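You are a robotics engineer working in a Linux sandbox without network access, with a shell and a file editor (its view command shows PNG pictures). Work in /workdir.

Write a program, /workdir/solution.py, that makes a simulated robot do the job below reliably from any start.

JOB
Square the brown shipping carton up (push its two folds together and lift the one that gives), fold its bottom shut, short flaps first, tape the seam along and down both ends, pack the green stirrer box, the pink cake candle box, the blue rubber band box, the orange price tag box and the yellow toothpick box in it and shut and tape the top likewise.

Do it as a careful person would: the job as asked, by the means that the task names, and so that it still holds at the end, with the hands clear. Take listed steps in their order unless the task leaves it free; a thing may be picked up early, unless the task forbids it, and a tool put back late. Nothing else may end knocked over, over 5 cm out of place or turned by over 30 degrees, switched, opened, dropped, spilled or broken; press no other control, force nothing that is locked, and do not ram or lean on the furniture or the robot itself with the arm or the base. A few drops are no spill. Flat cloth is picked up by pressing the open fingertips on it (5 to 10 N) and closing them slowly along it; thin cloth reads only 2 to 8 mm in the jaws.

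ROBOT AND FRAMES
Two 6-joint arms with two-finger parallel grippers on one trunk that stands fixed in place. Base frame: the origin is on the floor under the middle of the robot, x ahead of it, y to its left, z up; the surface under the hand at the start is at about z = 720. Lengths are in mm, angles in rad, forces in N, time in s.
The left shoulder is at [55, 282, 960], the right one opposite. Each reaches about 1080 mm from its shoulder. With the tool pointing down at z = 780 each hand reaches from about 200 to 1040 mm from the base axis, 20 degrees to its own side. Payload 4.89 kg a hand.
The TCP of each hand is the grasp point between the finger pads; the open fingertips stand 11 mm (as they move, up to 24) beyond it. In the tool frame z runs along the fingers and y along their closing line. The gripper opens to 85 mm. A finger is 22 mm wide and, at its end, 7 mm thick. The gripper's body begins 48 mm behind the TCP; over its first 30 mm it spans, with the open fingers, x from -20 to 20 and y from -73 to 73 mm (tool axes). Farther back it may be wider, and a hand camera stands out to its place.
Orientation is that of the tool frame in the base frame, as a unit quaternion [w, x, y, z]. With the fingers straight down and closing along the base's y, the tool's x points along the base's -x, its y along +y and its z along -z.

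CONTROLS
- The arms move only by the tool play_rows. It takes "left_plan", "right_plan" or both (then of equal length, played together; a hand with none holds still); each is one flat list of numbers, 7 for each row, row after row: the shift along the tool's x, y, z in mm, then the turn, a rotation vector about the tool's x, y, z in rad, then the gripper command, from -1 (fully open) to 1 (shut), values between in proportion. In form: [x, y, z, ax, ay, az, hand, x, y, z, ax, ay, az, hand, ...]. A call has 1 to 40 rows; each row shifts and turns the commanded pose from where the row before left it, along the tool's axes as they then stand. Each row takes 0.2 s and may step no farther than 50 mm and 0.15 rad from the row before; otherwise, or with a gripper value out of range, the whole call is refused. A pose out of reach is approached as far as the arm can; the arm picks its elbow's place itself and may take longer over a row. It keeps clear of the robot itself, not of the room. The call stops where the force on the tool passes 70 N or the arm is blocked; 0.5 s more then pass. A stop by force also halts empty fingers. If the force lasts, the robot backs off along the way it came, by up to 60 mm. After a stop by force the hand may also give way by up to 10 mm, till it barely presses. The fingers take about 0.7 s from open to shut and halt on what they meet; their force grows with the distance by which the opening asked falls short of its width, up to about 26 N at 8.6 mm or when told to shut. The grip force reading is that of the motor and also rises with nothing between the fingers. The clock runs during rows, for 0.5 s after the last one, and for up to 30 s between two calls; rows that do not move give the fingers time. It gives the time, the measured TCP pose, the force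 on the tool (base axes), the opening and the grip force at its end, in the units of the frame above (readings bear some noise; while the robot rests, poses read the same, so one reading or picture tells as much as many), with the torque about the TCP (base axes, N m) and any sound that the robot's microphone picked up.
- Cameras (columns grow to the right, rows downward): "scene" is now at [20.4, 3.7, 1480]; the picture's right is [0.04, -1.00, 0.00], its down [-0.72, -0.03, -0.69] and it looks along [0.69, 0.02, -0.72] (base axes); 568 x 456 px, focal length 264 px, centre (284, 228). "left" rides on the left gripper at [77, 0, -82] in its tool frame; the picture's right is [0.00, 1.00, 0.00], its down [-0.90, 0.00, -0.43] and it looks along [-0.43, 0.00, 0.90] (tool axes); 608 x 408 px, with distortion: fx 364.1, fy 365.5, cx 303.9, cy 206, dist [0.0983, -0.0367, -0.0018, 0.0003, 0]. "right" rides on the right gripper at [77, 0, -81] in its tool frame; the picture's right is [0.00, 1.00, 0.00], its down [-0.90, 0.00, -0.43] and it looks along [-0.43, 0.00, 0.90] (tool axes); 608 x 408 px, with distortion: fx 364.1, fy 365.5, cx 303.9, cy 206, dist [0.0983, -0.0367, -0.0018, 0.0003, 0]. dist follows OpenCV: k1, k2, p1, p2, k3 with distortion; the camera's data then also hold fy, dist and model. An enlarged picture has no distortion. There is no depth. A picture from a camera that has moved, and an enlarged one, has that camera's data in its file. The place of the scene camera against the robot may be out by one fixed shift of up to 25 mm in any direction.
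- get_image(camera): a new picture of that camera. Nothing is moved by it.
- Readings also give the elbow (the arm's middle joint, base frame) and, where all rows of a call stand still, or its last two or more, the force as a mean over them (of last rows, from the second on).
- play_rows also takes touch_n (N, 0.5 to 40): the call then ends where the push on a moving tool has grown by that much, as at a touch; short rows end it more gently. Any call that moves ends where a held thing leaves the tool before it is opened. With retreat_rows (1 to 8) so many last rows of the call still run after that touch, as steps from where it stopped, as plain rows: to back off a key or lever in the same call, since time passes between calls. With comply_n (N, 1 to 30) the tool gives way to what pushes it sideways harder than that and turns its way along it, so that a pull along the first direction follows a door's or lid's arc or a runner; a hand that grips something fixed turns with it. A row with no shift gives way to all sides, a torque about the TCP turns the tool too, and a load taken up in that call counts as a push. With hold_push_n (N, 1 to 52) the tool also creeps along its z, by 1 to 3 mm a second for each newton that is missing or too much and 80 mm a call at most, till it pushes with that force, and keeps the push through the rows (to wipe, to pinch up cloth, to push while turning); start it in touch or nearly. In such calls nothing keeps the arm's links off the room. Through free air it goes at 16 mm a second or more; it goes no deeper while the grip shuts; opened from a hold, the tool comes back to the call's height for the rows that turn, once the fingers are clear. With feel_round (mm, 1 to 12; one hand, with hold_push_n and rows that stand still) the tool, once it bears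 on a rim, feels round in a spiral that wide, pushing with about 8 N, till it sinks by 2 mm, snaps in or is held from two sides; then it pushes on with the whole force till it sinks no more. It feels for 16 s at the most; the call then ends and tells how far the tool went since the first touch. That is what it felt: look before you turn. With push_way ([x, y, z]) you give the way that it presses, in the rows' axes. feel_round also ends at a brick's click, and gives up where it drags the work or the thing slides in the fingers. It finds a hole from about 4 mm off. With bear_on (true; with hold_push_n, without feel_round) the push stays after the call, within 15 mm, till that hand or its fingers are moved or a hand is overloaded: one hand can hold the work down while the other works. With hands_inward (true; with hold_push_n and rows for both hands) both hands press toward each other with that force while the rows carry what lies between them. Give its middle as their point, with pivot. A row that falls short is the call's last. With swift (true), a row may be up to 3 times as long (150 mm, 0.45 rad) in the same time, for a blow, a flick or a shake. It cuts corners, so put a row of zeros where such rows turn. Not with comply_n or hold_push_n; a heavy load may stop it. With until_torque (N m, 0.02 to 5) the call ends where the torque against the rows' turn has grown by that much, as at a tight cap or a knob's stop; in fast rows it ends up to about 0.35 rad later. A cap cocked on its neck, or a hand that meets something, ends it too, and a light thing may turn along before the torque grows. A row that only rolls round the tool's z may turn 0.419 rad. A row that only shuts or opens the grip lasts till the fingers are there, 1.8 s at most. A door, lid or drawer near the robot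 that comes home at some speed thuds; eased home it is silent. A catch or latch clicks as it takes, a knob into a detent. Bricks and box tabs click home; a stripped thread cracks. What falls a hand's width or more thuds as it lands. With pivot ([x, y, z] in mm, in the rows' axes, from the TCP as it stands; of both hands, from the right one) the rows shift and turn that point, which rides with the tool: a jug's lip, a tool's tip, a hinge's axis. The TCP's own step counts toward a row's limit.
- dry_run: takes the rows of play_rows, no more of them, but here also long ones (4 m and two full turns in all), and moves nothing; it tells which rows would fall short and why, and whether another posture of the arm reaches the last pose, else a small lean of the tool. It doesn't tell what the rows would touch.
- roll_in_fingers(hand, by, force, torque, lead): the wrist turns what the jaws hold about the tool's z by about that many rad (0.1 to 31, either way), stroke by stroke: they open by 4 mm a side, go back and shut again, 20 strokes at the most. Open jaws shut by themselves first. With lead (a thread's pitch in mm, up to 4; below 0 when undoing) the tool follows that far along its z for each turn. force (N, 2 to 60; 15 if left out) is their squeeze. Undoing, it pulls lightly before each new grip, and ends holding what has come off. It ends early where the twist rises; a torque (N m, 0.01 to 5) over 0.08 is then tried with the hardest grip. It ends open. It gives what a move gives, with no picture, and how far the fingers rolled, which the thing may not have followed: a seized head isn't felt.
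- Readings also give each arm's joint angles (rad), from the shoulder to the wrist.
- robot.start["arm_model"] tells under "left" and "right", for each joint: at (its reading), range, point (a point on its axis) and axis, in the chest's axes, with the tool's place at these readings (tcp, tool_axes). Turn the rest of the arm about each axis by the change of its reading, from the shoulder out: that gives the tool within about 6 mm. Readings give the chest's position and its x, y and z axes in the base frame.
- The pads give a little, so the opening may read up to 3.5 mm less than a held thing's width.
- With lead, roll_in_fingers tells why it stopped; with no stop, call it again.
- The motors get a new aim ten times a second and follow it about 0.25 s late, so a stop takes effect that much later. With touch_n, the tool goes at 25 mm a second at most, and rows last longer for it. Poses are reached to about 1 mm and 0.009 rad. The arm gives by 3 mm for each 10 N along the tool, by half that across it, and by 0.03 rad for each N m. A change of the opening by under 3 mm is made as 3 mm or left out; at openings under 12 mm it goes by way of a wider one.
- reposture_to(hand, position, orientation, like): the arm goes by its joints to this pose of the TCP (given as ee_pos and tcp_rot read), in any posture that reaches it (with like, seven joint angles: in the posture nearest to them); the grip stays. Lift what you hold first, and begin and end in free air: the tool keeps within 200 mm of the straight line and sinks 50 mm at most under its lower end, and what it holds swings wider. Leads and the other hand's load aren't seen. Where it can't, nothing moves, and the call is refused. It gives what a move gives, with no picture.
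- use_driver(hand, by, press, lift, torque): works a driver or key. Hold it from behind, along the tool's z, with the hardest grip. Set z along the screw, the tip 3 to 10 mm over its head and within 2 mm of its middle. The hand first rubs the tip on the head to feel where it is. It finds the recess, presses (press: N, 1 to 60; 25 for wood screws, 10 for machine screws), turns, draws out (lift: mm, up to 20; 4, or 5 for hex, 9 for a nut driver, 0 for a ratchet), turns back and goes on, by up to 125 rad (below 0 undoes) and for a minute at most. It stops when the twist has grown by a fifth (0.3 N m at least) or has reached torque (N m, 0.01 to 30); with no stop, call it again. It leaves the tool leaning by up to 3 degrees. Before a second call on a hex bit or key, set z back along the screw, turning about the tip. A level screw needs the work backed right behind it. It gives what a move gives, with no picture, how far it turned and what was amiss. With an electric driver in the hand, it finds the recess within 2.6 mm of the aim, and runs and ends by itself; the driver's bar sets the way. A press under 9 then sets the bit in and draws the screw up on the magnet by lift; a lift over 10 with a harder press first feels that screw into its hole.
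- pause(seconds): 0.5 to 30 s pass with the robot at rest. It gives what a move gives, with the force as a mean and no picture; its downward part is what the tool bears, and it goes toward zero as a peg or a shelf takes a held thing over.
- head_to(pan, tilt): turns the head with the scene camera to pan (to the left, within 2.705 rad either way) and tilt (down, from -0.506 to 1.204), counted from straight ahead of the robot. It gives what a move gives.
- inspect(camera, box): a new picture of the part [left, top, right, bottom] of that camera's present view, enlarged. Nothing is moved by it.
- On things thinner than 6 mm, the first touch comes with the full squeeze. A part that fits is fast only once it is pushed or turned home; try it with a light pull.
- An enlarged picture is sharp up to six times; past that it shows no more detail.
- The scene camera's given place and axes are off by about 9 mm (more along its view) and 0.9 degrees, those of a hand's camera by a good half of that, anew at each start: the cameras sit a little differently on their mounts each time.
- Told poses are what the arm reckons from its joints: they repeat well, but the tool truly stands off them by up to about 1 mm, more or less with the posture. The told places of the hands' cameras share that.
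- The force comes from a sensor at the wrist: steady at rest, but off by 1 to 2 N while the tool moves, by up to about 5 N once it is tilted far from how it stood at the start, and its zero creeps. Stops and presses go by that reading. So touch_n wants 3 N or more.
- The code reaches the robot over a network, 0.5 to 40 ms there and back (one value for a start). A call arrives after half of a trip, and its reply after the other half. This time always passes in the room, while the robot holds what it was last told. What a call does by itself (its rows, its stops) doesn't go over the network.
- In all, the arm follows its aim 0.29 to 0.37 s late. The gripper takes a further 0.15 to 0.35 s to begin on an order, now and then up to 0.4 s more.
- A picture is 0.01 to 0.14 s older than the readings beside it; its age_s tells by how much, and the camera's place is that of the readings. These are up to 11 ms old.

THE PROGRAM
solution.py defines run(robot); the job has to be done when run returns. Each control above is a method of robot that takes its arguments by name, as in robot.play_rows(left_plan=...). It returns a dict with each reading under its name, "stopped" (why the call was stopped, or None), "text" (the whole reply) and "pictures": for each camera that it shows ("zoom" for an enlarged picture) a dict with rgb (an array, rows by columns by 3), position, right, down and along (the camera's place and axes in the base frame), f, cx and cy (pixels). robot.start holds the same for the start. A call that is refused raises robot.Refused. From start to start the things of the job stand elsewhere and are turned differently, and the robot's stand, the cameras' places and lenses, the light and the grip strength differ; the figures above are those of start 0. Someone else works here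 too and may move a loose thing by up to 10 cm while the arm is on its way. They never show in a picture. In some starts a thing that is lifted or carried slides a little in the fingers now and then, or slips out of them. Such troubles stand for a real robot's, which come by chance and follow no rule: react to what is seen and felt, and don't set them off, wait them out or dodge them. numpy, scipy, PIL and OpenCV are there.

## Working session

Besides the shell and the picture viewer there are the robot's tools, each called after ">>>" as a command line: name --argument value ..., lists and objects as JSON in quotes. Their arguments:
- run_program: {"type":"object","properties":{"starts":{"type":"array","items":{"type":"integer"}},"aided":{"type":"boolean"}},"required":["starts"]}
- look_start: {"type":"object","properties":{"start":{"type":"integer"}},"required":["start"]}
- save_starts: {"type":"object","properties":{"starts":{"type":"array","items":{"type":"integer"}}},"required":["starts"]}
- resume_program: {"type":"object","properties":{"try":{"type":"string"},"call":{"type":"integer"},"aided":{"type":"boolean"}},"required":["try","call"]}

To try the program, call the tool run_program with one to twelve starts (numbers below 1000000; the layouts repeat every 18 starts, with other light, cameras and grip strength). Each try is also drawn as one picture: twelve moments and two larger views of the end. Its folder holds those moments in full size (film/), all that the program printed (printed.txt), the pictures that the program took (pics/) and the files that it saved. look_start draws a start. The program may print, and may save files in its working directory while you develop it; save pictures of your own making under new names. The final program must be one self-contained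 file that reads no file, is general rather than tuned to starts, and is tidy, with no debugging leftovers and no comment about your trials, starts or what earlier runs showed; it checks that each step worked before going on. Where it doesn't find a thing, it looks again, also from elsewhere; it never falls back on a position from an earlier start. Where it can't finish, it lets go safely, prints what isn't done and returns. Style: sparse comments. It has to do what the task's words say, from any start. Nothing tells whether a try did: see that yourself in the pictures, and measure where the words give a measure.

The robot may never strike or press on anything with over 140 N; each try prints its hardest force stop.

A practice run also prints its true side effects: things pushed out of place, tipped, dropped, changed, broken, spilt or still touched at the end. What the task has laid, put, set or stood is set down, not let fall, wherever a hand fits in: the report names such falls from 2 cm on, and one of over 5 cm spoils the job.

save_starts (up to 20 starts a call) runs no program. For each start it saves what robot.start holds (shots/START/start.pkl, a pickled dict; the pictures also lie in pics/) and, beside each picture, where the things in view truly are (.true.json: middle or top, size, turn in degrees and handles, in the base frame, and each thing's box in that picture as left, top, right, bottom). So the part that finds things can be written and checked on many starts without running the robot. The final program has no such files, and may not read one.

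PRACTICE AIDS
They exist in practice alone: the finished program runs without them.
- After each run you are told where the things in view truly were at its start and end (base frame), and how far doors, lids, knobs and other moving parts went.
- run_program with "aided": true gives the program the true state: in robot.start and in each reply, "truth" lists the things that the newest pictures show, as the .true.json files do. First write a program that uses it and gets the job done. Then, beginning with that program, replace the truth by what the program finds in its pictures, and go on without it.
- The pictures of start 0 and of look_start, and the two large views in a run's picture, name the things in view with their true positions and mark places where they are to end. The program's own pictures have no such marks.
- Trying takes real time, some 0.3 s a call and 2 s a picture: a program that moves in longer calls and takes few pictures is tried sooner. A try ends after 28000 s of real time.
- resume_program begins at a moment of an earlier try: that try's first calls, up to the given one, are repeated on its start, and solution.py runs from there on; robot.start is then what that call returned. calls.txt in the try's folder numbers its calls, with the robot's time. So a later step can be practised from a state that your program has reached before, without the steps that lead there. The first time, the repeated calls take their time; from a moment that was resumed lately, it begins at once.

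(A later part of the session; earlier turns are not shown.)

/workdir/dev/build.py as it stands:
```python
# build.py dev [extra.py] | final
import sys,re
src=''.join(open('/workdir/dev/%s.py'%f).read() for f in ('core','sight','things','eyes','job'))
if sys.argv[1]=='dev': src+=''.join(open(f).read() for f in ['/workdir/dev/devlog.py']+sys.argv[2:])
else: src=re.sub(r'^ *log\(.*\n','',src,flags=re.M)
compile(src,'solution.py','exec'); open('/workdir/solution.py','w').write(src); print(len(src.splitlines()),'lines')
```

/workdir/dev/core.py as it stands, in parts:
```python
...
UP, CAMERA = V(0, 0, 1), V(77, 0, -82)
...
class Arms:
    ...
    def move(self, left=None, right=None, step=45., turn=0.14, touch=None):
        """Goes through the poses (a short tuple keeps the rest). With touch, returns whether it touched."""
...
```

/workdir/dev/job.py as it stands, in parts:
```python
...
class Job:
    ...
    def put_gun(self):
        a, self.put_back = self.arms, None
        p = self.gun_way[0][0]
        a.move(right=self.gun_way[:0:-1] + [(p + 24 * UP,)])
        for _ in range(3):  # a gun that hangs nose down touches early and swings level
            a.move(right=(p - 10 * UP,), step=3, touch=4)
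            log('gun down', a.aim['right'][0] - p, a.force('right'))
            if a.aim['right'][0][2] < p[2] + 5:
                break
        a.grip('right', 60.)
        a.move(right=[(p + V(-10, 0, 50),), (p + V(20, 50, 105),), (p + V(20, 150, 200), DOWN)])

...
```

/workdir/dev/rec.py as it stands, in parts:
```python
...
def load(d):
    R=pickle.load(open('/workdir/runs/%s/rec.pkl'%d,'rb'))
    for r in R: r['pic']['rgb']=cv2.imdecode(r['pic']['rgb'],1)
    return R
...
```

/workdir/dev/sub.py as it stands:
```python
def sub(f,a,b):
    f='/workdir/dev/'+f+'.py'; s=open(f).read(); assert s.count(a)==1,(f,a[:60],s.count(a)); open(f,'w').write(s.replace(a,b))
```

>>> run_program --starts '[4027,5341,5419,5107,6003,6024,6034,6063]'

```text
start 4027: the program ran to its end; ended at 633 s after 405 calls; force stops 0; side effects: none; picture: runs/064_start4027/film.png
truly, at the start (base frame, mm): brown shipping carton middle [792.0, 17.0, 722.0], turned -99.0 degrees; green stirrer box middle [725.0, 222.0, 747.0], turned -92.0 degrees; brown shipping carton inside top [748.0, 24.0, 793.0], turned -99.0 degrees; pink cake candle box middle [810.0, 222.0, 745.0], turned -86.0 degrees; blue rubber band box middle [840.0, -330.0, 749.0], turned -95.0 degrees; orange price tag box middle [897.0, 265.0, 746.0], turned -80.0 degrees; yellow toothpick box middle [750.0, -327.0, 747.0], turned -89.0 degrees; long goods board middle [850.0, 222.0, 730.0], turned -90.0 degrees; brown shipping carton left bottom flap middle [716.0, 65.0, 728.0], turned to 0.0 degrees (shut 90.0, open 0.0)
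truly, at the end (base frame, mm): brown shipping carton middle [754.0, 11.0, 772.0], turned -5.0 degrees; green stirrer box middle [798.0, -62.0, 742.0], turned -95.0 degrees; brown shipping carton front top flap middle [751.0, -25.0, 823.0], turned to 90.3 degrees (shut 90.0, open 0.0); red tape gun middle [865.0, -495.0, 749.0], turned -7.0 degrees; brown shipping carton left top flap middle [680.0, -53.0, 819.0], turned to 90.0 degrees (shut 90.0, open 0.0); long goods board middle [850.0, 222.0, 730.0], turned -90.0 degrees; brown shipping carton right top flap middle [822.0, -68.0, 819.0], turned to 90.0 degrees (shut 90.0, open 0.0); brown shipping carton back top flap middle [751.0, -97.0, 823.0], turned to 90.1 degrees (shut 90.0, open 0.0); brown shipping carton front bottom flap middle [751.0, -25.0, 722.0], turned to 90.0 degrees (shut 90.0, open 0.0); short goods board middle [798.0, -329.0, 726.0], turned -92.0 degrees; brown shipping carton left wall middle [644.0, -52.0, 772.0], turned to 87.3 degrees (shut 90.0, open 0.0); brown shipping carton right wall middle [857.0, -70.0, 772.0], turned to 87.3 degrees (shut 90.0, open 0.0); rubber ball middle [975.0, 222.0, 754.0], turned -90.0 degrees; brown shipping carton back wall middle [748.0, -133.0, 772.0], turned to 92.7 degrees (shut 90.0, open 0.0)
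truly, parts that move: brown shipping carton left bottom flap turns from 90 (shut) to 0 (open) degrees: 0 at the start, 0 to 92.1 on the way, 89.7 at the end; brown shipping carton right bottom flap turns from 90 (shut) to 0 (open) degrees: -0 at the start, -0 to 91.9 on the way, 89.7 at the end; brown shipping carton back bottom flap turns from 90 (shut) to 0 (open) degrees: 0 at the start, 0 to 90.4 on the way, 90 at the end; brown shipping carton back wall turns from 90 (shut) to 0 (open) degrees: 178 at the start, 45.1 to 178 on the way, 92.7 at the end; brown shipping carton back top flap turns from 90 (shut) to 0 (open) degrees: 0 at the start, -94.3 to 90.4 on the way, 90.1 at the end; brown shipping carton front bottom flap turns from 90 (shut) to 0 (open) degrees: 0 at the start, -0.8 to 90.3 on the way, 90 at the end; brown shipping carton left wall turns from 90 (shut) to 0 (open) degrees: 2 at the start, 2 to 134.9 on the way, 87.3 at the end; brown shipping carton left top flap turns from 90 (shut) to 0 (open) degrees: 0 at the start, 0 to 91.7 on the way, 90 at the end
The carton is packed, shut and taped.

start 5341: the program ran to its end; ended at 615 s after 384 calls; force stops 0; side effects: none; picture: runs/064_start5341/film.png
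truly, at the start (base frame, mm): brown shipping carton middle [792.0, 17.0, 722.0], turned -99.0 degrees; green stirrer box middle [725.0, 222.0, 747.0], turned -92.0 degrees; brown shipping carton inside top [748.0, 24.0, 793.0], turned -99.0 degrees; pink cake candle box middle [810.0, 222.0, 745.0], turned -86.0 degrees; blue rubber band box middle [840.0, -330.0, 749.0], turned -95.0 degrees; orange price tag box middle [897.0, 265.0, 746.0], turned -80.0 degrees; yellow toothpick box middle [750.0, -327.0, 747.0], turned -89.0 degrees; brown shipping carton left bottom flap middle [716.0, 65.0, 728.0], turned to 0.0 degrees (shut 90.0, open 0.0); brown shipping carton front bottom flap middle [706.0, 31.0, 722.0], turned to 0.0 degrees (shut 90.0, open 0.0); brown shipping carton left wall middle [797.0, 52.0, 728.0], turned to 2.0 degrees (shut 90.0, open 0.0)
truly, at the end (base frame, mm): brown shipping carton middle [753.0, 9.0, 772.0], turned -4.0 degrees; brown shipping carton front top flap middle [751.0, -27.0, 823.0], turned to 90.3 degrees (shut 90.0, open 0.0); red tape gun middle [854.0, -498.0, 749.0], turned -7.0 degrees; brown shipping carton left top flap middle [681.0, -57.0, 819.0], turned to 90.0 degrees (shut 90.0, open 0.0); long goods board middle [850.0, 222.0, 730.0], turned -90.0 degrees; brown shipping carton right top flap middle [822.0, -69.0, 819.0], turned to 90.0 degrees (shut 90.0, open 0.0); brown shipping carton back top flap middle [752.0, -99.0, 823.0], turned to 90.2 degrees (shut 90.0, open 0.0); brown shipping carton front bottom flap middle [751.0, -27.0, 722.0], turned to 90.0 degrees (shut 90.0, open 0.0); short goods board middle [798.0, -329.0, 726.0], turned -92.0 degrees; brown shipping carton left wall middle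 [645.0, -56.0, 772.0], turned to 87.3 degrees (shut 90.0, open 0.0); brown shipping carton right wall middle [858.0, -70.0, 772.0], turned to 87.3 degrees (shut 90.0, open 0.0); rubber ball middle [975.0, 222.0, 754.0], turned -90.0 degrees; brown shipping carton back wall middle [750.0, -135.0, 772.0], turned to 92.7 degrees (shut 90.0, open 0.0)
truly, parts that move: brown shipping carton left bottom flap turns from 90 (shut) to 0 (open) degrees: 0 at the start, 0 to 93 on the way, 89.7 at the end; brown shipping carton front bottom flap turns from 90 (shut) to 0 (open) degrees: 0 at the start, 0 to 90.3 on the way, 90 at the end; brown shipping carton left wall turns from 90 (shut) to 0 (open) degrees: 2 at the start, 2 to 134.2 on the way, 87.3 at the end; brown shipping carton right bottom flap turns from 90 (shut) to 0 (open) degrees: -0 at the start, -0 to 91.4 on the way, 89.7 at the end; brown shipping carton right wall turns from 90 (shut) to 0 (open) degrees: 2 at the start, 2 to 134.2 on the way, 87.3 at the end; brown shipping carton back bottom flap turns from 90 (shut) to 0 (open) degrees: 0 at the start, 0 to 90.4 on the way, 90 at the end; brown shipping carton back wall turns from 90 (shut) to 0 (open) degrees: 178 at the start, 45.8 to 178 on the way, 92.7 at the end; brown shipping carton back top flap turns from 90 (shut) to 0 (open) degrees: 0 at the start, -94.7 to 90.3 on the way, 90.2 at the end
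The carton is packed, shut and taped.

start 5419: the program ran to its end; ended at 619 s after 379 calls; force stops 0; side effects: none; picture: runs/064_start5419/film.png
truly, at the start (base frame, mm): brown shipping carton middle [808.0, -48.0, 722.0], turned -91.0 degrees; green stirrer box middle [722.0, 189.0, 747.0], turned -95.0 degrees; brown shipping carton inside top [764.0, -47.0, 793.0], turned -91.0 degrees; pink cake candle box middle [807.0, 184.0, 745.0], turned -89.0 degrees; blue rubber band box middle [836.0, -373.0, 749.0], turned -100.0 degrees; orange price tag box middle [950.0, 115.0, 746.0], turned 2.0 degrees; yellow toothpick box middle [747.0, -362.0, 747.0], turned -94.0 degrees; long goods board middle [846.0, 181.0, 730.0], turned -93.0 degrees; brown shipping carton left bottom flap middle [727.0, -11.0, 728.0], turned to 0.0 degrees (shut 90.0, open 0.0); brown shipping carton front bottom flap middle [722.0, -47.0, 722.0], turned to 0.0 degrees (shut 90.0, open 0.0); brown shipping carton left wall middle [809.0, -13.0, 728.0], turned to 2.0 degrees (shut 90.0, open 0.0); rubber ball middle [971.0, 174.0, 754.0], turned -93.0 degrees; brown shipping carton left top flap middle [892.0, -15.0, 728.0], turned to 0.0 degrees (shut 90.0, open 0.0)
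truly, at the end (base frame, mm): brown shipping carton middle [756.0, -30.0, 772.0], turned -5.0 degrees; brown shipping carton front top flap middle [753.0, -65.0, 823.0], turned to 90.3 degrees (shut 90.0, open 0.0); red tape gun middle [847.0, -527.0, 749.0], turned -7.0 degrees; brown shipping carton left top flap middle [682.0, -93.0, 819.0], turned to 90.0 degrees (shut 90.0, open 0.0); long goods board middle [846.0, 181.0, 730.0], turned -93.0 degrees; brown shipping carton right top flap middle [824.0, -109.0, 819.0], turned to 90.0 degrees (shut 90.0, open 0.0); brown shipping carton back top flap middle [753.0, -138.0, 823.0], turned to 90.2 degrees (shut 90.0, open 0.0); brown shipping carton front bottom flap middle [753.0, -65.0, 722.0], turned to 90.0 degrees (shut 90.0, open 0.0); short goods board middle [795.0, -368.0, 726.0], turned -97.0 degrees; brown shipping carton left wall middle [646.0, -92.0, 772.0], turned to 87.3 degrees (shut 90.0, open 0.0); brown shipping carton right wall middle [859.0, -111.0, 772.0], turned to 87.3 degrees (shut 90.0, open 0.0); rubber ball middle [971.0, 174.0, 754.0], turned -93.0 degrees; brown shipping carton back wall middle [750.0, -173.0, 772.0], turned to 92.7 degrees (shut 90.0, open 0.0)
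truly, parts that move: brown shipping carton left bottom flap turns from 90 (shut) to 0 (open) degrees: 0 at the start, 0 to 91.1 on the way, 89.7 at the end; brown shipping carton front bottom flap turns from 90 (shut) to 0 (open) degrees: 0 at the start, 0 to 90.3 on the way, 90 at the end; brown shipping carton left wall turns from 90 (shut) to 0 (open) degrees: 2 at the start, 2 to 134.6 on the way, 87.3 at the end; brown shipping carton left top flap turns from 90 (shut) to 0 (open) degrees: 0 at the start, 0 to 90 on the way, 90 at the end; brown shipping carton right bottom flap turns from 90 (shut) to 0 (open) degrees: -0 at the start, -0 to 90.7 on the way, 89.7 at the end; brown shipping carton back bottom flap turns from 90 (shut) to 0 (open) degrees: 0 at the start, 0 to 90.4 on the way, 90 at the end; brown shipping carton back wall turns from 90 (shut) to 0 (open) degrees: 178 at the start, 45.4 to 178 on the way, 92.7 at the end; brown shipping carton back top flap turns from 90 (shut) to 0 (open) degrees: 0 at the start, -94.6 to 90.3 on the way, 90.2 at the end
The carton is packed, shut and taped.

start 5107: the program ran to its end; ended at 589 s after 376 calls; force stops 0; side effects: none; picture: runs/064_start5107/film.png
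truly, at the start (base frame, mm): green stirrer box middle [725.0, 222.0, 747.0], turned -92.0 degrees; brown shipping carton inside top [748.0, 24.0, 793.0], turned -99.0 degrees; pink cake candle box middle [810.0, 222.0, 745.0], turned -86.0 degrees; blue rubber band box middle [840.0, -330.0, 749.0], turned -95.0 degrees; orange price tag box middle [897.0, 265.0, 746.0], turned -80.0 degrees; yellow toothpick box middle [750.0, -327.0, 747.0], turned -89.0 degrees; brown shipping carton right bottom flap middle [682.0, -142.0, 724.0], turned to -0.0 degrees (shut 90.0, open 0.0); brown shipping carton back bottom flap middle [684.0, -107.0, 731.0], turned to 0.0 degrees (shut 90.0, open 0.0); brown shipping carton right wall middle [763.0, -156.0, 724.0], turned to 2.0 degrees (shut 90.0, open 0.0); brown shipping carton back wall middle [769.0, -121.0, 731.0], turned to 178.0 degrees (shut 90.0, open 0.0); short goods board middle [798.0, -329.0, 726.0], turned -92.0 degrees; lid right corner tab middle [337.0, 638.0, 645.0], turned to -0.0 degrees (shut 85.0, open 0.0); brown shipping carton front bottom flap middle [706.0, 31.0, 722.0], turned to 0.0 degrees (shut 90.0, open 0.0); lid right corner tab middle [338.0, 636.0, 639.0], turned to -0.0 degrees (shut 85.0, open 0.0); lid front flap middle [481.0, 642.0, 644.0], turned to 16.5 degrees (shut 74.0, open 0.0); lid right corner tab middle [335.0, 638.0, 634.0], turned to -0.0 degrees (shut 85.0, open 0.0)
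truly, at the end (base frame, mm): brown shipping carton middle [754.0, 11.0, 772.0], turned -4.0 degrees; brown shipping carton front top flap middle [751.0, -24.0, 823.0], turned to 90.3 degrees (shut 90.0, open 0.0); red tape gun middle [855.0, -494.0, 749.0], turned -7.0 degrees; brown shipping carton left top flap middle [680.0, -54.0, 819.0], turned to 90.0 degrees (shut 90.0, open 0.0); long goods board middle [850.0, 222.0, 730.0], turned -90.0 degrees; brown shipping carton right top flap middle [822.0, -67.0, 819.0], turned to 90.0 degrees (shut 90.0, open 0.0); brown shipping carton back top flap middle [752.0, -97.0, 823.0], turned to 90.2 degrees (shut 90.0, open 0.0); brown shipping carton front bottom flap middle [751.0, -24.0, 722.0], turned to 90.0 degrees (shut 90.0, open 0.0); short goods board middle [798.0, -329.0, 726.0], turned -92.0 degrees; brown shipping carton left wall middle [645.0, -53.0, 772.0], turned to 87.3 degrees (shut 90.0, open 0.0); brown shipping carton right wall middle [858.0, -68.0, 772.0], turned to 87.3 degrees (shut 90.0, open 0.0); rubber ball middle [975.0, 222.0, 754.0], turned -90.0 degrees; brown shipping carton back wall middle [749.0, -132.0, 772.0], turned to 92.7 degrees (shut 90.0, open 0.0)
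truly, parts that move: brown shipping carton right bottom flap turns from 90 (shut) to 0 (open) degrees: -0 at the start, -0 to 92.1 on the way, 89.7 at the end; brown shipping carton back bottom flap turns from 90 (shut) to 0 (open) degrees: 0 at the start, 0 to 90.4 on the way, 90 at the end; brown shipping carton right wall turns from 90 (shut) to 0 (open) degrees: 2 at the start, 2 to 134.7 on the way, 87.3 at the end; brown shipping carton back wall turns from 90 (shut) to 0 (open) degrees: 178 at the start, 45.3 to 178 on the way, 92.7 at the end; lid right corner tab turns from 85 (shut) to 0 (open) degrees: -0 at the start, -0 to -0 on the way, -0 at the end; brown shipping carton front bottom flap turns from 90 (shut) to 0 (open) degrees: 0 at the start, 0 to 90.3 on the way, 90 at the end; lid right corner tab turns from 85 (shut) to 0 (open) degrees: -0 at the start, -0 to -0 on the way, -0 at the end; lid front flap turns from 74 (shut) to 0 (open) degrees: 16.5 at the start, 16.5 to 16.5 on the way, 16.5 at the end
The carton is packed, shut and taped.

start 6003: the program ran to its end; ended at 610 s after 378 calls; force stops 0; side effects: none; picture: runs/064_start6003/film.png
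truly, at the start (base frame, mm): brown shipping carton middle [774.0, 13.0, 722.0], turned -83.0 degrees; green stirrer box middle [713.0, 224.0, 747.0], turned -96.0 degrees; brown shipping carton inside top [730.0, 7.0, 793.0], turned -83.0 degrees; pink cake candle box middle [810.0, 222.0, 745.0], turned -86.0 degrees; blue rubber band box middle [827.0, -320.0, 749.0], turned -97.0 degrees; orange price tag box middle [897.0, 172.0, 746.0], turned 52.0 degrees; yellow toothpick box middle [737.0, -314.0, 747.0], turned -91.0 degrees; brown shipping carton back bottom flap middle [706.0, -137.0, 731.0], turned to 0.0 degrees (shut 90.0, open 0.0); brown shipping carton right bottom flap middle [715.0, -171.0, 724.0], turned to -0.0 degrees (shut 90.0, open 0.0); long goods board middle [850.0, 222.0, 730.0], turned -90.0 degrees; brown shipping carton front bottom flap middle [689.0, 2.0, 722.0], turned to 0.0 degrees (shut 90.0, open 0.0); brown shipping carton back wall middle [792.0, -126.0, 731.0], turned to 178.0 degrees (shut 90.0, open 0.0); rubber ball middle [975.0, 222.0, 754.0], turned -90.0 degrees; brown shipping carton left bottom flap middle [688.0, 37.0, 728.0], turned to 0.0 degrees (shut 90.0, open 0.0); short goods board middle [785.0, -317.0, 726.0], turned -94.0 degrees; brown shipping carton left wall middle [770.0, 48.0, 728.0], turned to 2.0 degrees (shut 90.0, open 0.0)
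truly, at the end (base frame, mm): brown shipping carton middle [754.0, 16.0, 772.0], turned -5.0 degrees; green stirrer box middle [800.0, -59.0, 742.0], turned -95.0 degrees; brown shipping carton front top flap middle [751.0, -20.0, 823.0], turned to 90.3 degrees (shut 90.0, open 0.0); red tape gun middle [868.0, -503.0, 749.0], turned 0.0 degrees; brown shipping carton left top flap middle [681.0, -49.0, 819.0], turned to 90.0 degrees (shut 90.0, open 0.0); long goods board middle [850.0, 222.0, 730.0], turned -90.0 degrees; brown shipping carton right top flap middle [822.0, -64.0, 819.0], turned to 90.0 degrees (shut 90.0, open 0.0); brown shipping carton back top flap middle [752.0, -92.0, 823.0], turned to 90.2 degrees (shut 90.0, open 0.0); brown shipping carton front bottom flap middle [751.0, -20.0, 722.0], turned to 90.0 degrees (shut 90.0, open 0.0); brown shipping carton left wall middle [645.0, -48.0, 772.0], turned to 87.3 degrees (shut 90.0, open 0.0); short goods board middle [785.0, -317.0, 726.0], turned -94.0 degrees; brown shipping carton right wall middle [858.0, -65.0, 772.0], turned to 87.3 degrees (shut 90.0, open 0.0); rubber ball middle [975.0, 222.0, 754.0], turned -90.0 degrees; brown shipping carton left bottom flap middle [681.0, -49.0, 725.0], turned to 89.7 degrees (shut 90.0, open 0.0); brown shipping carton back wall middle [749.0, -128.0, 772.0], turned to 92.7 degrees (shut 90.0, open 0.0)
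truly, parts that move: brown shipping carton back bottom flap turns from 90 (shut) to 0 (open) degrees: 0 at the start, 0 to 90.4 on the way, 90 at the end; brown shipping carton right bottom flap turns from 90 (shut) to 0 (open) degrees: -0 at the start, -0 to 91.1 on the way, 89.7 at the end; brown shipping carton front bottom flap turns from 90 (shut) to 0 (open) degrees: 0 at the start, 0 to 90.3 on the way, 90 at the end; brown shipping carton back wall turns from 90 (shut) to 0 (open) degrees: 178 at the start, 45 to 178 on the way, 92.7 at the end; brown shipping carton left bottom flap turns from 90 (shut) to 0 (open) degrees: 0 at the start, 0 to 92.4 on the way, 89.7 at the end; brown shipping carton left wall turns from 90 (shut) to 0 (open) degrees: 2 at the start, 2 to 135 on the way, 87.3 at the end; brown shipping carton left top flap turns from 90 (shut) to 0 (open) degrees: 0 at the start, 0 to 90.6 on the way, 90 at the end; brown shipping carton right wall turns from 90 (shut) to 0 (open) degrees: 2 at the start, 2 to 135 on the way, 87.3 at the end
The carton is packed, shut and taped.

start 6024: the program ran to its end; ended at 698 s after 449 calls; force stops 0; side effects: none; picture: runs/064_start6024/film.png
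truly, at the start (base frame, mm): brown shipping carton middle [795.0, 8.0, 722.0], turned -72.0 degrees; green stirrer box middle [708.0, 220.0, 747.0], turned 69.0 degrees; brown shipping carton inside top [752.0, -5.0, 793.0], turned -72.0 degrees; pink cake candle box middle [810.0, 222.0, 745.0], turned -86.0 degrees; blue rubber band box middle [845.0, -316.0, 749.0], turned -91.0 degrees; orange price tag box middle [898.0, 199.0, 746.0], turned 126.0 degrees; yellow toothpick box middle [755.0, -320.0, 747.0], turned -85.0 degrees; brown shipping carton back bottom flap middle [755.0, -151.0, 731.0], turned to 0.0 degrees (shut 90.0, open 0.0); brown shipping carton right bottom flap middle [769.0, -184.0, 724.0], turned to -0.0 degrees (shut 90.0, open 0.0); short goods board middle [803.0, -318.0, 726.0], turned -88.0 degrees; brown shipping carton left bottom flap middle [706.0, 17.0, 728.0], turned to 0.0 degrees (shut 90.0, open 0.0); brown shipping carton front bottom flap middle [713.0, -18.0, 722.0], turned to 0.0 degrees (shut 90.0, open 0.0); long goods board middle [850.0, 222.0, 730.0], turned -90.0 degrees; brown shipping carton back wall middle [837.0, -125.0, 731.0], turned to 178.0 degrees (shut 90.0, open 0.0); brown shipping carton left wall middle [784.0, 42.0, 728.0], turned to 2.0 degrees (shut 90.0, open 0.0); brown shipping carton left top flap middle [863.0, 67.0, 728.0], turned to 0.0 degrees (shut 90.0, open 0.0)
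truly, at the end (base frame, mm): brown shipping carton middle [753.0, 16.0, 772.0], turned -3.0 degrees; brown shipping carton front top flap middle [751.0, -19.0, 823.0], turned to 90.3 degrees (shut 90.0, open 0.0); red tape gun middle [892.0, -499.0, 749.0], turned -2.0 degrees; long goods board middle [850.0, 222.0, 730.0], turned -90.0 degrees; brown shipping carton left top flap middle [681.0, -50.0, 819.0], turned to 90.0 degrees (shut 90.0, open 0.0); brown shipping carton right top flap middle [823.0, -61.0, 819.0], turned to 90.0 degrees (shut 90.0, open 0.0); brown shipping carton back top flap middle [753.0, -92.0, 823.0], turned to 90.2 degrees (shut 90.0, open 0.0); brown shipping carton front bottom flap middle [751.0, -19.0, 722.0], turned to 90.0 degrees (shut 90.0, open 0.0); brown shipping carton left wall middle [645.0, -50.0, 772.0], turned to 87.3 degrees (shut 90.0, open 0.0); short goods board middle [803.0, -318.0, 726.0], turned -88.0 degrees; brown shipping carton right wall middle [859.0, -62.0, 772.0], turned to 87.3 degrees (shut 90.0, open 0.0); rubber ball middle [975.0, 222.0, 754.0], turned -90.0 degrees; brown shipping carton back wall middle [751.0, -128.0, 772.0], turned to 92.7 degrees (shut 90.0, open 0.0)
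truly, parts that move: brown shipping carton back bottom flap turns from 90 (shut) to 0 (open) degrees: 0 at the start, 0 to 90.4 on the way, 90 at the end; brown shipping carton right bottom flap turns from 90 (shut) to 0 (open) degrees: -0 at the start, -0 to 91.1 on the way, 89.7 at the end; brown shipping carton left bottom flap turns from 90 (shut) to 0 (open) degrees: 0 at the start, 0 to 92.8 on the way, 89.7 at the end; brown shipping carton front bottom flap turns from 90 (shut) to 0 (open) degrees: 0 at the start, 0 to 90.3 on the way, 90 at the end; brown shipping carton back wall turns from 90 (shut) to 0 (open) degrees: 178 at the start, 45.3 to 178 on the way, 92.7 at the end; brown shipping carton left wall turns from 90 (shut) to 0 (open) degrees: 2 at the start, 2 to 134.7 on the way, 87.3 at the end; brown shipping carton left top flap turns from 90 (shut) to 0 (open) degrees: 0 at the start, 0 to 90.3 on the way, 90 at the end; brown shipping carton right wall turns from 90 (shut) to 0 (open) degrees: 2 at the start, 2 to 134.7 on the way, 87.3 at the end
The carton is packed, shut and taped.

start 6034: the program ran to its end; ended at 654 s after 408 calls; force stops 0; side effects: none; picture: runs/064_start6034/film.png
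truly, at the start (base frame, mm): brown shipping carton middle [849.0, -99.0, 722.0], turned -93.0 degrees; green stirrer box middle [709.0, 123.0, 747.0], turned -94.0 degrees; brown shipping carton inside top [805.0, -96.0, 793.0], turned -93.0 degrees; pink cake candle box middle [794.0, 120.0, 745.0], turned -88.0 degrees; blue rubber band box middle [828.0, -400.0, 749.0], turned -95.0 degrees; orange price tag box middle [875.0, 71.0, 746.0], turned -115.0 degrees; yellow toothpick box middle [739.0, -396.0, 747.0], turned -89.0 degrees; short goods board middle [787.0, -398.0, 726.0], turned -92.0 degrees; brown shipping carton right bottom flap middle [756.0, -269.0, 724.0], turned to -0.0 degrees (shut 90.0, open 0.0); brown shipping carton back bottom flap middle [754.0, -234.0, 731.0], turned to 0.0 degrees (shut 90.0, open 0.0); brown shipping carton right wall middle [839.0, -274.0, 724.0], turned to 2.0 degrees (shut 90.0, open 0.0); brown shipping carton back wall middle [841.0, -239.0, 731.0], turned to 178.0 degrees (shut 90.0, open 0.0); red tape gun middle [849.0, -576.0, 749.0], turned 4.0 degrees; long goods board middle [834.0, 118.0, 730.0], turned -92.0 degrees; brown shipping carton right top flap middle [921.0, -279.0, 724.0], turned to -0.0 degrees (shut 90.0, open 0.0); brown shipping carton back top flap middle [927.0, -244.0, 731.0], turned to 0.0 degrees (shut 90.0, open 0.0)
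truly, at the end (base frame, mm): brown shipping carton middle [749.0, -45.0, 772.0], turned -3.0 degrees; green stirrer box middle [797.0, -119.0, 742.0], turned -93.0 degrees; brown shipping carton front top flap middle [747.0, -81.0, 823.0], turned to 90.3 degrees (shut 90.0, open 0.0); long goods board middle [834.0, 118.0, 730.0], turned -92.0 degrees; red tape gun middle [855.0, -589.0, 749.0], turned -7.0 degrees; brown shipping carton left top flap middle [677.0, -112.0, 819.0], turned to 90.0 degrees (shut 90.0, open 0.0); brown shipping carton right top flap middle [819.0, -122.0, 819.0], turned to 90.0 degrees (shut 90.0, open 0.0); brown shipping carton back top flap middle [750.0, -153.0, 823.0], turned to 90.2 degrees (shut 90.0, open 0.0); brown shipping carton front bottom flap middle [747.0, -81.0, 722.0], turned to 90.0 degrees (shut 90.0, open 0.0); rubber ball middle [959.0, 114.0, 754.0], turned -92.0 degrees; brown shipping carton left wall middle [642.0, -112.0, 772.0], turned to 87.3 degrees (shut 90.0, open 0.0); brown shipping carton right wall middle [855.0, -122.0, 772.0], turned to 87.3 degrees (shut 90.0, open 0.0); short goods board middle [787.0, -398.0, 726.0], turned -92.0 degrees; brown shipping carton left bottom flap middle [677.0, -112.0, 725.0], turned to 89.7 degrees (shut 90.0, open 0.0); brown shipping carton back wall middle [748.0, -189.0, 772.0], turned to 92.7 degrees (shut 90.0, open 0.0)
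truly, parts that move: brown shipping carton right bottom flap turns from 90 (shut) to 0 (open) degrees: -0 at the start, -0 to 90.3 on the way, 89.7 at the end; brown shipping carton back bottom flap turns from 90 (shut) to 0 (open) degrees: 0 at the start, 0 to 90.3 on the way, 90 at the end; brown shipping carton right wall turns from 90 (shut) to 0 (open) degrees: 2 at the start, 2 to 90.1 on the way, 87.3 at the end; brown shipping carton back wall turns from 90 (shut) to 0 (open) degrees: 178 at the start, 45 to 178 on the way, 92.7 at the end; brown shipping carton right top flap turns from 90 (shut) to 0 (open) degrees: -0 at the start, -0 to 92.2 on the way, 90 at the end; brown shipping carton back top flap turns from 90 (shut) to 0 (open) degrees: 0 at the start, -98 to 90.3 on the way, 90.2 at the end; brown shipping carton left bottom flap turns from 90 (shut) to 0 (open) degrees: 0 at the start, 0 to 92.3 on the way, 89.7 at the end; brown shipping carton left wall turns from 90 (shut) to 0 (open) degrees: 2 at the start, 2 to 135 on the way, 87.3 at the end
The carton is packed, shut and taped.

start 6063: the program ran to its end; ended at 606 s after 379 calls; force stops 0; side effects: none; picture: runs/064_start6063/film.png
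truly, at the start (base frame, mm): brown shipping carton middle [762.0, -97.0, 722.0], turned -96.0 degrees; green stirrer box middle [609.0, 152.0, 747.0], turned -104.0 degrees; brown shipping carton inside top [718.0, -93.0, 793.0], turned -96.0 degrees; pink cake candle box middle [707.0, 113.0, 745.0], turned -88.0 degrees; blue rubber band box middle [745.0, -402.0, 749.0], turned -95.0 degrees; orange price tag box middle [789.0, 110.0, 746.0], turned -95.0 degrees; yellow toothpick box middle [655.0, -398.0, 747.0], turned -89.0 degrees; long goods board middle [747.0, 112.0, 730.0], turned -92.0 degrees; brown shipping carton left bottom flap middle [684.0, -54.0, 728.0], turned to 0.0 degrees (shut 90.0, open 0.0); rubber ball middle [872.0, 107.0, 754.0], turned -92.0 degrees; brown shipping carton front bottom flap middle [677.0, -89.0, 722.0], turned to 0.0 degrees (shut 90.0, open 0.0); brown shipping carton back bottom flap middle [662.0, -228.0, 731.0], turned to 0.0 degrees (shut 90.0, open 0.0); brown shipping carton left wall middle [766.0, -62.0, 728.0], turned to 2.0 degrees (shut 90.0, open 0.0); short goods board middle [703.0, -401.0, 726.0], turned -92.0 degrees; brown shipping carton back wall middle [748.0, -237.0, 731.0], turned to 178.0 degrees (shut 90.0, open 0.0); brown shipping carton left top flap middle [848.0, -71.0, 728.0], turned to 0.0 degrees (shut 90.0, open 0.0)
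truly, at the end (base frame, mm): brown shipping carton middle [693.0, -47.0, 772.0], turned -3.0 degrees; green stirrer box middle [740.0, -121.0, 742.0], turned -93.0 degrees; brown shipping carton front top flap middle [692.0, -83.0, 823.0], turned to 90.3 degrees (shut 90.0, open 0.0); long goods board middle [747.0, 112.0, 730.0], turned -92.0 degrees; red tape gun middle [764.0, -588.0, 749.0], turned -7.0 degrees; brown shipping carton left top flap middle [622.0, -114.0, 819.0], turned to 90.0 degrees (shut 90.0, open 0.0); brown shipping carton right top flap middle [764.0, -124.0, 819.0], turned to 90.0 degrees (shut 90.0, open 0.0); rubber ball middle [872.0, 107.0, 754.0], turned -92.0 degrees; brown shipping carton back top flap middle [695.0, -155.0, 823.0], turned to 90.2 degrees (shut 90.0, open 0.0); brown shipping carton front bottom flap middle [692.0, -83.0, 722.0], turned to 90.0 degrees (shut 90.0, open 0.0); brown shipping carton left wall middle [586.0, -114.0, 772.0], turned to 87.3 degrees (shut 90.0, open 0.0); brown shipping carton right wall middle [800.0, -124.0, 772.0], turned to 87.3 degrees (shut 90.0, open 0.0); short goods board middle [703.0, -401.0, 726.0], turned -92.0 degrees; brown shipping carton left bottom flap middle [622.0, -114.0, 725.0], turned to 89.7 degrees (shut 90.0, open 0.0); brown shipping carton back wall middle [693.0, -191.0, 772.0], turned to 92.7 degrees (shut 90.0, open 0.0)
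truly, parts that move: brown shipping carton left bottom flap turns from 90 (shut) to 0 (open) degrees: 0 at the start, 0 to 93.1 on the way, 89.7 at the end; brown shipping carton front bottom flap turns from 90 (shut) to 0 (open) degrees: 0 at the start, 0 to 90.3 on the way, 90 at the end; brown shipping carton back bottom flap turns from 90 (shut) to 0 (open) degrees: 0 at the start, 0 to 90.4 on the way, 90 at the end; brown shipping carton left wall turns from 90 (shut) to 0 (open) degrees: 2 at the start, 2 to 134.4 on the way, 87.3 at the end; brown shipping carton back wall turns from 90 (shut) to 0 (open) degrees: 178 at the start, 45.6 to 178 on the way, 92.7 at the end; brown shipping carton left top flap turns from 90 (shut) to 0 (open) degrees: 0 at the start, 0 to 90 on the way, 90 at the end; brown shipping carton right bottom flap turns from 90 (shut) to 0 (open) degrees: -0 at the start, -0 to 90.4 on the way, 89.7 at the end; brown shipping carton right wall turns from 90 (shut) to 0 (open) degrees: 2 at the start, 2 to 134.4 on the way, 87.3 at the end
The carton is packed, shut and taped.
```

```bash
cd /workdir; python3 dev/build.py final; cp solution.py dev/old/final_d.py
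python3 - <<'E'
import pickle,glob,numpy as np,collections
np.set_printoptions(precision=1,suppress=True,linewidth=200)
by=collections.defaultdict(list)
for d in sorted(glob.glob('/workdir/runs/064_*')):
    L=pickle.load(open(d+'/lags.pkl','rb'))
    for t,names,why,hands,st in L:
        if why: continue
        top=[n.split(':')[0] for n in names if n.split(':')[0] not in('move','go','both','<lambda>','grip','<listcomp>')][0]
        for h in hands:
            lag,F,rot=st[h]
            if np.linalg.norm(F)<3.5: by[top].append((np.linalg.norm(lag),np.degrees(np.linalg.norm(rot))))
for k,v in by.items():
    v=np.array(v); print('%-12s n %4d lag med %.1f p95 %.1f max %.1f | rot med %.2f max %.2f'%(k,len(v),np.median(v[:,0]),np.percentile(v[:,0],95),v[:,0].max(),np.median(v[:,1]),v[:,1].max()))
E
for s in 6024 6034 4027; do echo == $s; grep -vE "  roll|carton \[|STOP|opened|over |right flap" runs/064_start$s/log.txt | grep -E "touch|gap|down|sag|gun|tape|packed|floor" | cut -c1-130 | head -48; done
```

```text
1486 lines
come_in      n    4 lag med 0.7 p95 1.1 max 1.1 | rot med 0.16 max 0.26
clear        n   16 lag med 0.5 p95 1.2 max 1.6 | rot med 0.11 max 0.28
survey       n   48 lag med 0.8 p95 1.5 max 1.7 | rot med 0.26 max 0.41
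lay_out      n   28 lag med 0.6 p95 1.2 max 1.6 | rot med 0.28 max 0.58
push_open    n   82 lag med 0.6 p95 1.1 max 2.1 | rot med 0.24 max 0.52
park         n   64 lag med 0.9 p95 3.4 max 3.6 | rot med 0.33 max 1.01
shut         n  140 lag med 1.2 p95 2.5 max 5.3 | rot med 0.28 max 1.02
see_gun      n   25 lag med 1.4 p95 3.4 max 4.0 | rot med 0.44 max 1.05
take_gun     n   71 lag med 1.6 p95 2.4 max 3.1 | rot med 0.35 max 1.17
roll         n   26 lag med 2.8 p95 5.6 max 5.8 | rot med 0.38 max 1.50
draw_strip   n   63 lag med 0.9 p95 3.7 max 4.8 | rot med 0.31 max 1.05
hold         n   18 lag med 1.2 p95 2.2 max 3.6 | rot med 0.27 max 0.52
strip_lies   n   32 lag med 0.5 p95 1.4 max 1.9 | rot med 0.21 max 0.42
put_gun      n   39 lag med 0.8 p95 3.5 max 3.6 | rot med 0.52 max 1.03
tumble       n  114 lag med 0.9 p95 2.3 max 4.5 | rot med 0.29 max 1.17
spread       n   32 lag med 1.2 p95 3.1 max 3.5 | rot med 0.29 max 1.19
rest_beside  n   72 lag med 1.2 p95 3.5 max 3.9 | rot med 0.30 max 1.15
pick         n  304 lag med 1.0 p95 2.4 max 3.6 | rot med 0.29 max 1.26
place        n  238 lag med 0.9 p95 3.0 max 3.9 | rot med 0.26 max 1.29
seek         n   14 lag med 1.0 p95 2.2 max 2.8 | rot med 0.24 max 1.03
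gather       n   47 lag med 1.0 p95 2.6 max 3.1 | rot med 0.25 max 1.06
gun_in_hand  n    3 lag med 1.5 p95 3.1 max 3.3 | rot med 0.40 max 0.41
nudge        n    6 lag med 0.5 p95 1.0 max 1.0 | rot med 0.36 max 0.49
== 6024
45 floor 0.39 179 29.4
154 gun at [ 885.9 -484.6  749. ] 13.0
163 gun 21.9 [-1.6  2.7  2. ]
172 sag (np.float64(0.598367587297353), array([-191.5,   31. ,   -0. ]))
199 tape 0.41 0.35
230 tape 0.72 0.69
230 tape 0.96 0.92
235 tape 0.46 0.41
246 gun down [ 0.2 -0.5  0.6] [-0.8  1.  -2.8]
305 green gap 44.0 [707.7 220.  747. ] 69.6
318 green down 0.00 [-0.6 -0.  20.8  0.2] 7 [-0.2 -0.2 -0.3]
326 green packed [ 48.    0.1 -32.7] {1: 757.0, -1: 727.0} 
336 pink gap 48.8 [810.2 221.7 745.1] -85.9
348 pink down 0.00 [18.1 -0.  17.5 -0.7] 7 [-0.5  0.6  0.6]
357 pink packed [-47.2  11.1 -34.8] {1: 757.0, -1: 753.0} 
366 blue touch [ 0.8 -0.6 13. ] [-0.5  0.4  1.7] [-11.  -7.  -2.] [-1.  0. -0.]
374 blue touch [-0.2 -0.   8.7] [-1.2  0.3  1.7] [ -1. -10.  -2.] [-1.  -0.1 -0. ]
391 blue touch [-0.   0.5  6.4] [-0.6  0.2  1.4] [ 4. -3.  0.] [-1.  -0.1 -0. ]
406 blue touch [ 0.3 -0.2  6.3] [-0.7  0.6  1.4] [-3. -1.  1.] [-1.  -0.1 -0. ]
428 blue touch [-0.5  0.2  9.2] [0.4 0.5 1.7] [-3. 11.  0.] [1.  0.1 0. ]
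446 blue gap 50.8 [ 789.3 -321.7  749. ] -86.1
460 blue down 0.00 [-23.4  -0.   21.6   0.8] 7 [-0.1  0.2 -0.3]
469 blue packed [45.7 19.7  1.6] {1: 791.0, -1: 753.0} 
486 orange gap 39.3 [897.9 199.3 746.6] -53.8
498 orange down 0.00 [-1.6 -0.  20.4  1.5] 7 [-0.3 -0.2  0.4]
507 orange packed [-46.9  -0.3  -5.7] {1: 791.0, -1: 781.0} 
517 yellow gap 41.1 [ 717.1 -318.4  746.8] 93.9
529 yellow down 0.00 [-1.2 -0.  19.8  0.6] 7 [-0.5 -0.1  0. ]
536 yellow packed [-46.8  -0.6  23.9] {1: 791.0, -1: 811.0} 
598 gun at [ 892.7 -498.4  749. ] -3.2
607 gun 21.9 [ 0.4  1.1 -0.3]
615 sag (np.float64(2.2351524073112783), array([-192.3,   31. ,   -0. ]))
643 tape 0.42 0.31
674 tape 0.71 0.68
674 tape 0.93 0.90
679 tape 0.49 0.46
690 gun down [ 0.9 -0.7  1.7] [-0.1  1.2 -3.5]
698 gun at [ 893.1 -498.7  749. ] -3.0
== 6034
46 floor -0.41 178.6 9.2
156 gun at [ 847.7 -577.6  749. ] 4.1
164 gun 22.1 [0.8 1.6 4.5]
174 sag (np.float64(15.499007953384046), array([-194.6,   31. ,    0. ]))
181 gun down [-1.2 -0.4 16.4] [ 1.3  2.  -0.2]
182 gun down [-1.2 -0.4 16.5] [ 1.1  1.7 -0.3]
183 gun down [-1.  -0.2 17.1] [0.9 1.6 0.5]
189 gun at [ 847.9 -590.   749. ] -7.9
198 gun 22.1 [-0.9  2.   1.9]
206 sag (np.float64(-0.0), array([-192.1,   31. ,    0. ]))
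233 tape 0.50 0.38
264 tape 0.73 0.72
264 tape 0.86 0.85
269 tape 0.43 0.37
280 gun down [ 0.6 -0.3 -1.3] [0.9 2.3 0. ]
338 green gap 43.9 [708.8 121.9 747. ] 85.9
351 green down 0.00 [-0.8  0.  20.5 -0.3] 7 [ 0.  -0.2 -0.4]
359 green packed [ 48.5  -0.6 -32.8] {1: 757.0, -1: 727.0} 
369 pink gap 49.1 [794.1 119.1 744.9] -88.2
382 pink down 0.00 [ 0. -0. 17. -0.] 7 [-0.2 -0.3  0.4]
392 pink packed [-46.9  -1.2 -35. ] {1: 757.0, -1: 753.0} 
403 blue gap 51.2 [ 827.7 -399.4  749.5] 84.4
417 blue down 0.00 [-1.7  0.  20.1  0.5] 7 [-0.9  0.9  2.5]
425 blue packed [44.1 -1.6  2.3] {1: 791.0, -1: 753.0} 
441 orange gap 40.0 [874.2  70.4 745.9] 64.5
453 orange down 0.00 [-1.2  0.  20.   0.1] 7 [-0.4 -0.6  0. ]
462 orange packed [-46.9   0.3  -5.7] {1: 791.0, -1: 781.0} 
472 yellow gap 41.1 [ 737.5 -395.3  747.3] 90.5
484 yellow down 0.00 [-1.4  0.  18.3  0.5] 7 [ 0.4 -0.6  1.5]
493 yellow packed [-47.7   0.1  24.7] {1: 791.0, -1: 811.0} 
556 gun at [ 852. -590.  749.] -7.3
565 gun 22.1 [-0.9  1.8  2.8]
573 sag (np.float64(1.1730413536003717), array([-195.4,   31. ,    0. ]))
600 tape 0.46 0.38
631 tape 0.73 0.69
631 tape 0.79 0.79
636 tape 0.43 0.37
647 gun down [-0.1 -0.8  0. ] [ 0.5  1.7 -0.5]
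654 gun at [ 853.7 -590.3  749. ] -7.6
== 4027
46 floor 1.1 179 39.4
151 gun at [ 848.2 -482.5  749. ] 4.0
160 gun 22.0 [2.2 2.7 3. ]
168 sag (np.float64(2.051628541726891), array([-195.5,   31. ,    0. ]))
194 tape 0.44 0.33
224 tape 0.71 0.68
224 tape 0.95 0.92
229 tape 0.45 0.44
240 gun down [ 0.5 -0.4  0. ] [-1.   2.8 -0.6]
296 green gap 44.4 [724.6 221.3 747. ] 88.1
309 green down 0.00 [-0.6  0.  19.8  0.3] 7 [ 0.3 -0.4 -0.7]
317 green packed [ 47.2   0.7 -33.1] {1: 757.0, -1: 727.0} 
327 pink gap 49.2 [809.9 221.7 745. ] -85.9
339 pink down 0.00 [-0.  0. 17. -0.] 7 [ 0.   1.6 -2.1]
348 pink packed [-48.   -0.9 -33.3] {1: 757.0, -1: 753.0} 
358 blue gap 51.2 [ 839.3 -327.9  749.2] 84.9
371 blue down 0.00 [-1.4  0.  20.2  0.5] 7 [-0.5 -0.8 -1.2]
380 blue packed [43.3 -1.2  1.4] {1: 791.0, -1: 753.0} 
395 orange gap 39.2 [897.1 264.6 746. ] -80.3
408 orange down 0.00 [-2.6 -0.  20.  -0.3] 7 [-0.4  1.  -0.8]
416 orange packed [-48.   -1.6  -5.6] {1: 791.0, -1: 781.0} 
426 yellow gap 41.6 [ 749.  -324.9  747. ] 91.1
455 yellow gap 41.2 [ 750.6 -325.   746.9] 89.8
467 yellow down 0.00 [-1.2  0.  21.1  1.7] 7 [ 0.1 -1.5 -0.4]
475 yellow packed [-47.8   0.1  24.1] {1: 791.0, -1: 811.0} 
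537 gun at [ 859.4 -493.4  749. ] -7.5
545 gun 22.0 [2. 2. 2.]
553 sag (np.float64(5.391464951812757), array([-202.2,   31. ,   -0. ]))
578 tape 0.45 0.33
608 tape 0.71 0.67
608 tape 0.88 0.87
613 tape 0.43 0.42
624 gun down [-1.5 -0.3  6.4] [ 0.4  2.6 -2.5]
625 gun down [-1.3  0.5  3.8] [ 0.2  2.4 -2.3]
633 gun at [ 864.1 -493.9  749. ] -7.5
```

```bash
cd /workdir; python3 - <<'E'
exec(open('/workdir/dev/sub.py').read())
sub('job',"""        for _ in range(3):  # a gun that hangs nose down touches early and swings level
            a.move(right=(p - 10 * UP,), step=3, touch=4)""","""        for touch in (4, 7, 11):  # a gun that hangs nose down touches early and swings level
            a.move(right=(p - 10 * UP,), step=3, touch=touch)""")
E
python3 dev/build.py dev; python3 -c "print([(n,n%18) for n in (6120,6140,6159,6179,6198,6217,6236,6256,6275,6296,6316)])"
```

```text
1576 lines
[(6120, 0), (6140, 2), (6159, 3), (6179, 5), (6198, 6), (6217, 7), (6236, 8), (6256, 10), (6275, 11), (6296, 14), (6316, 16)]
```

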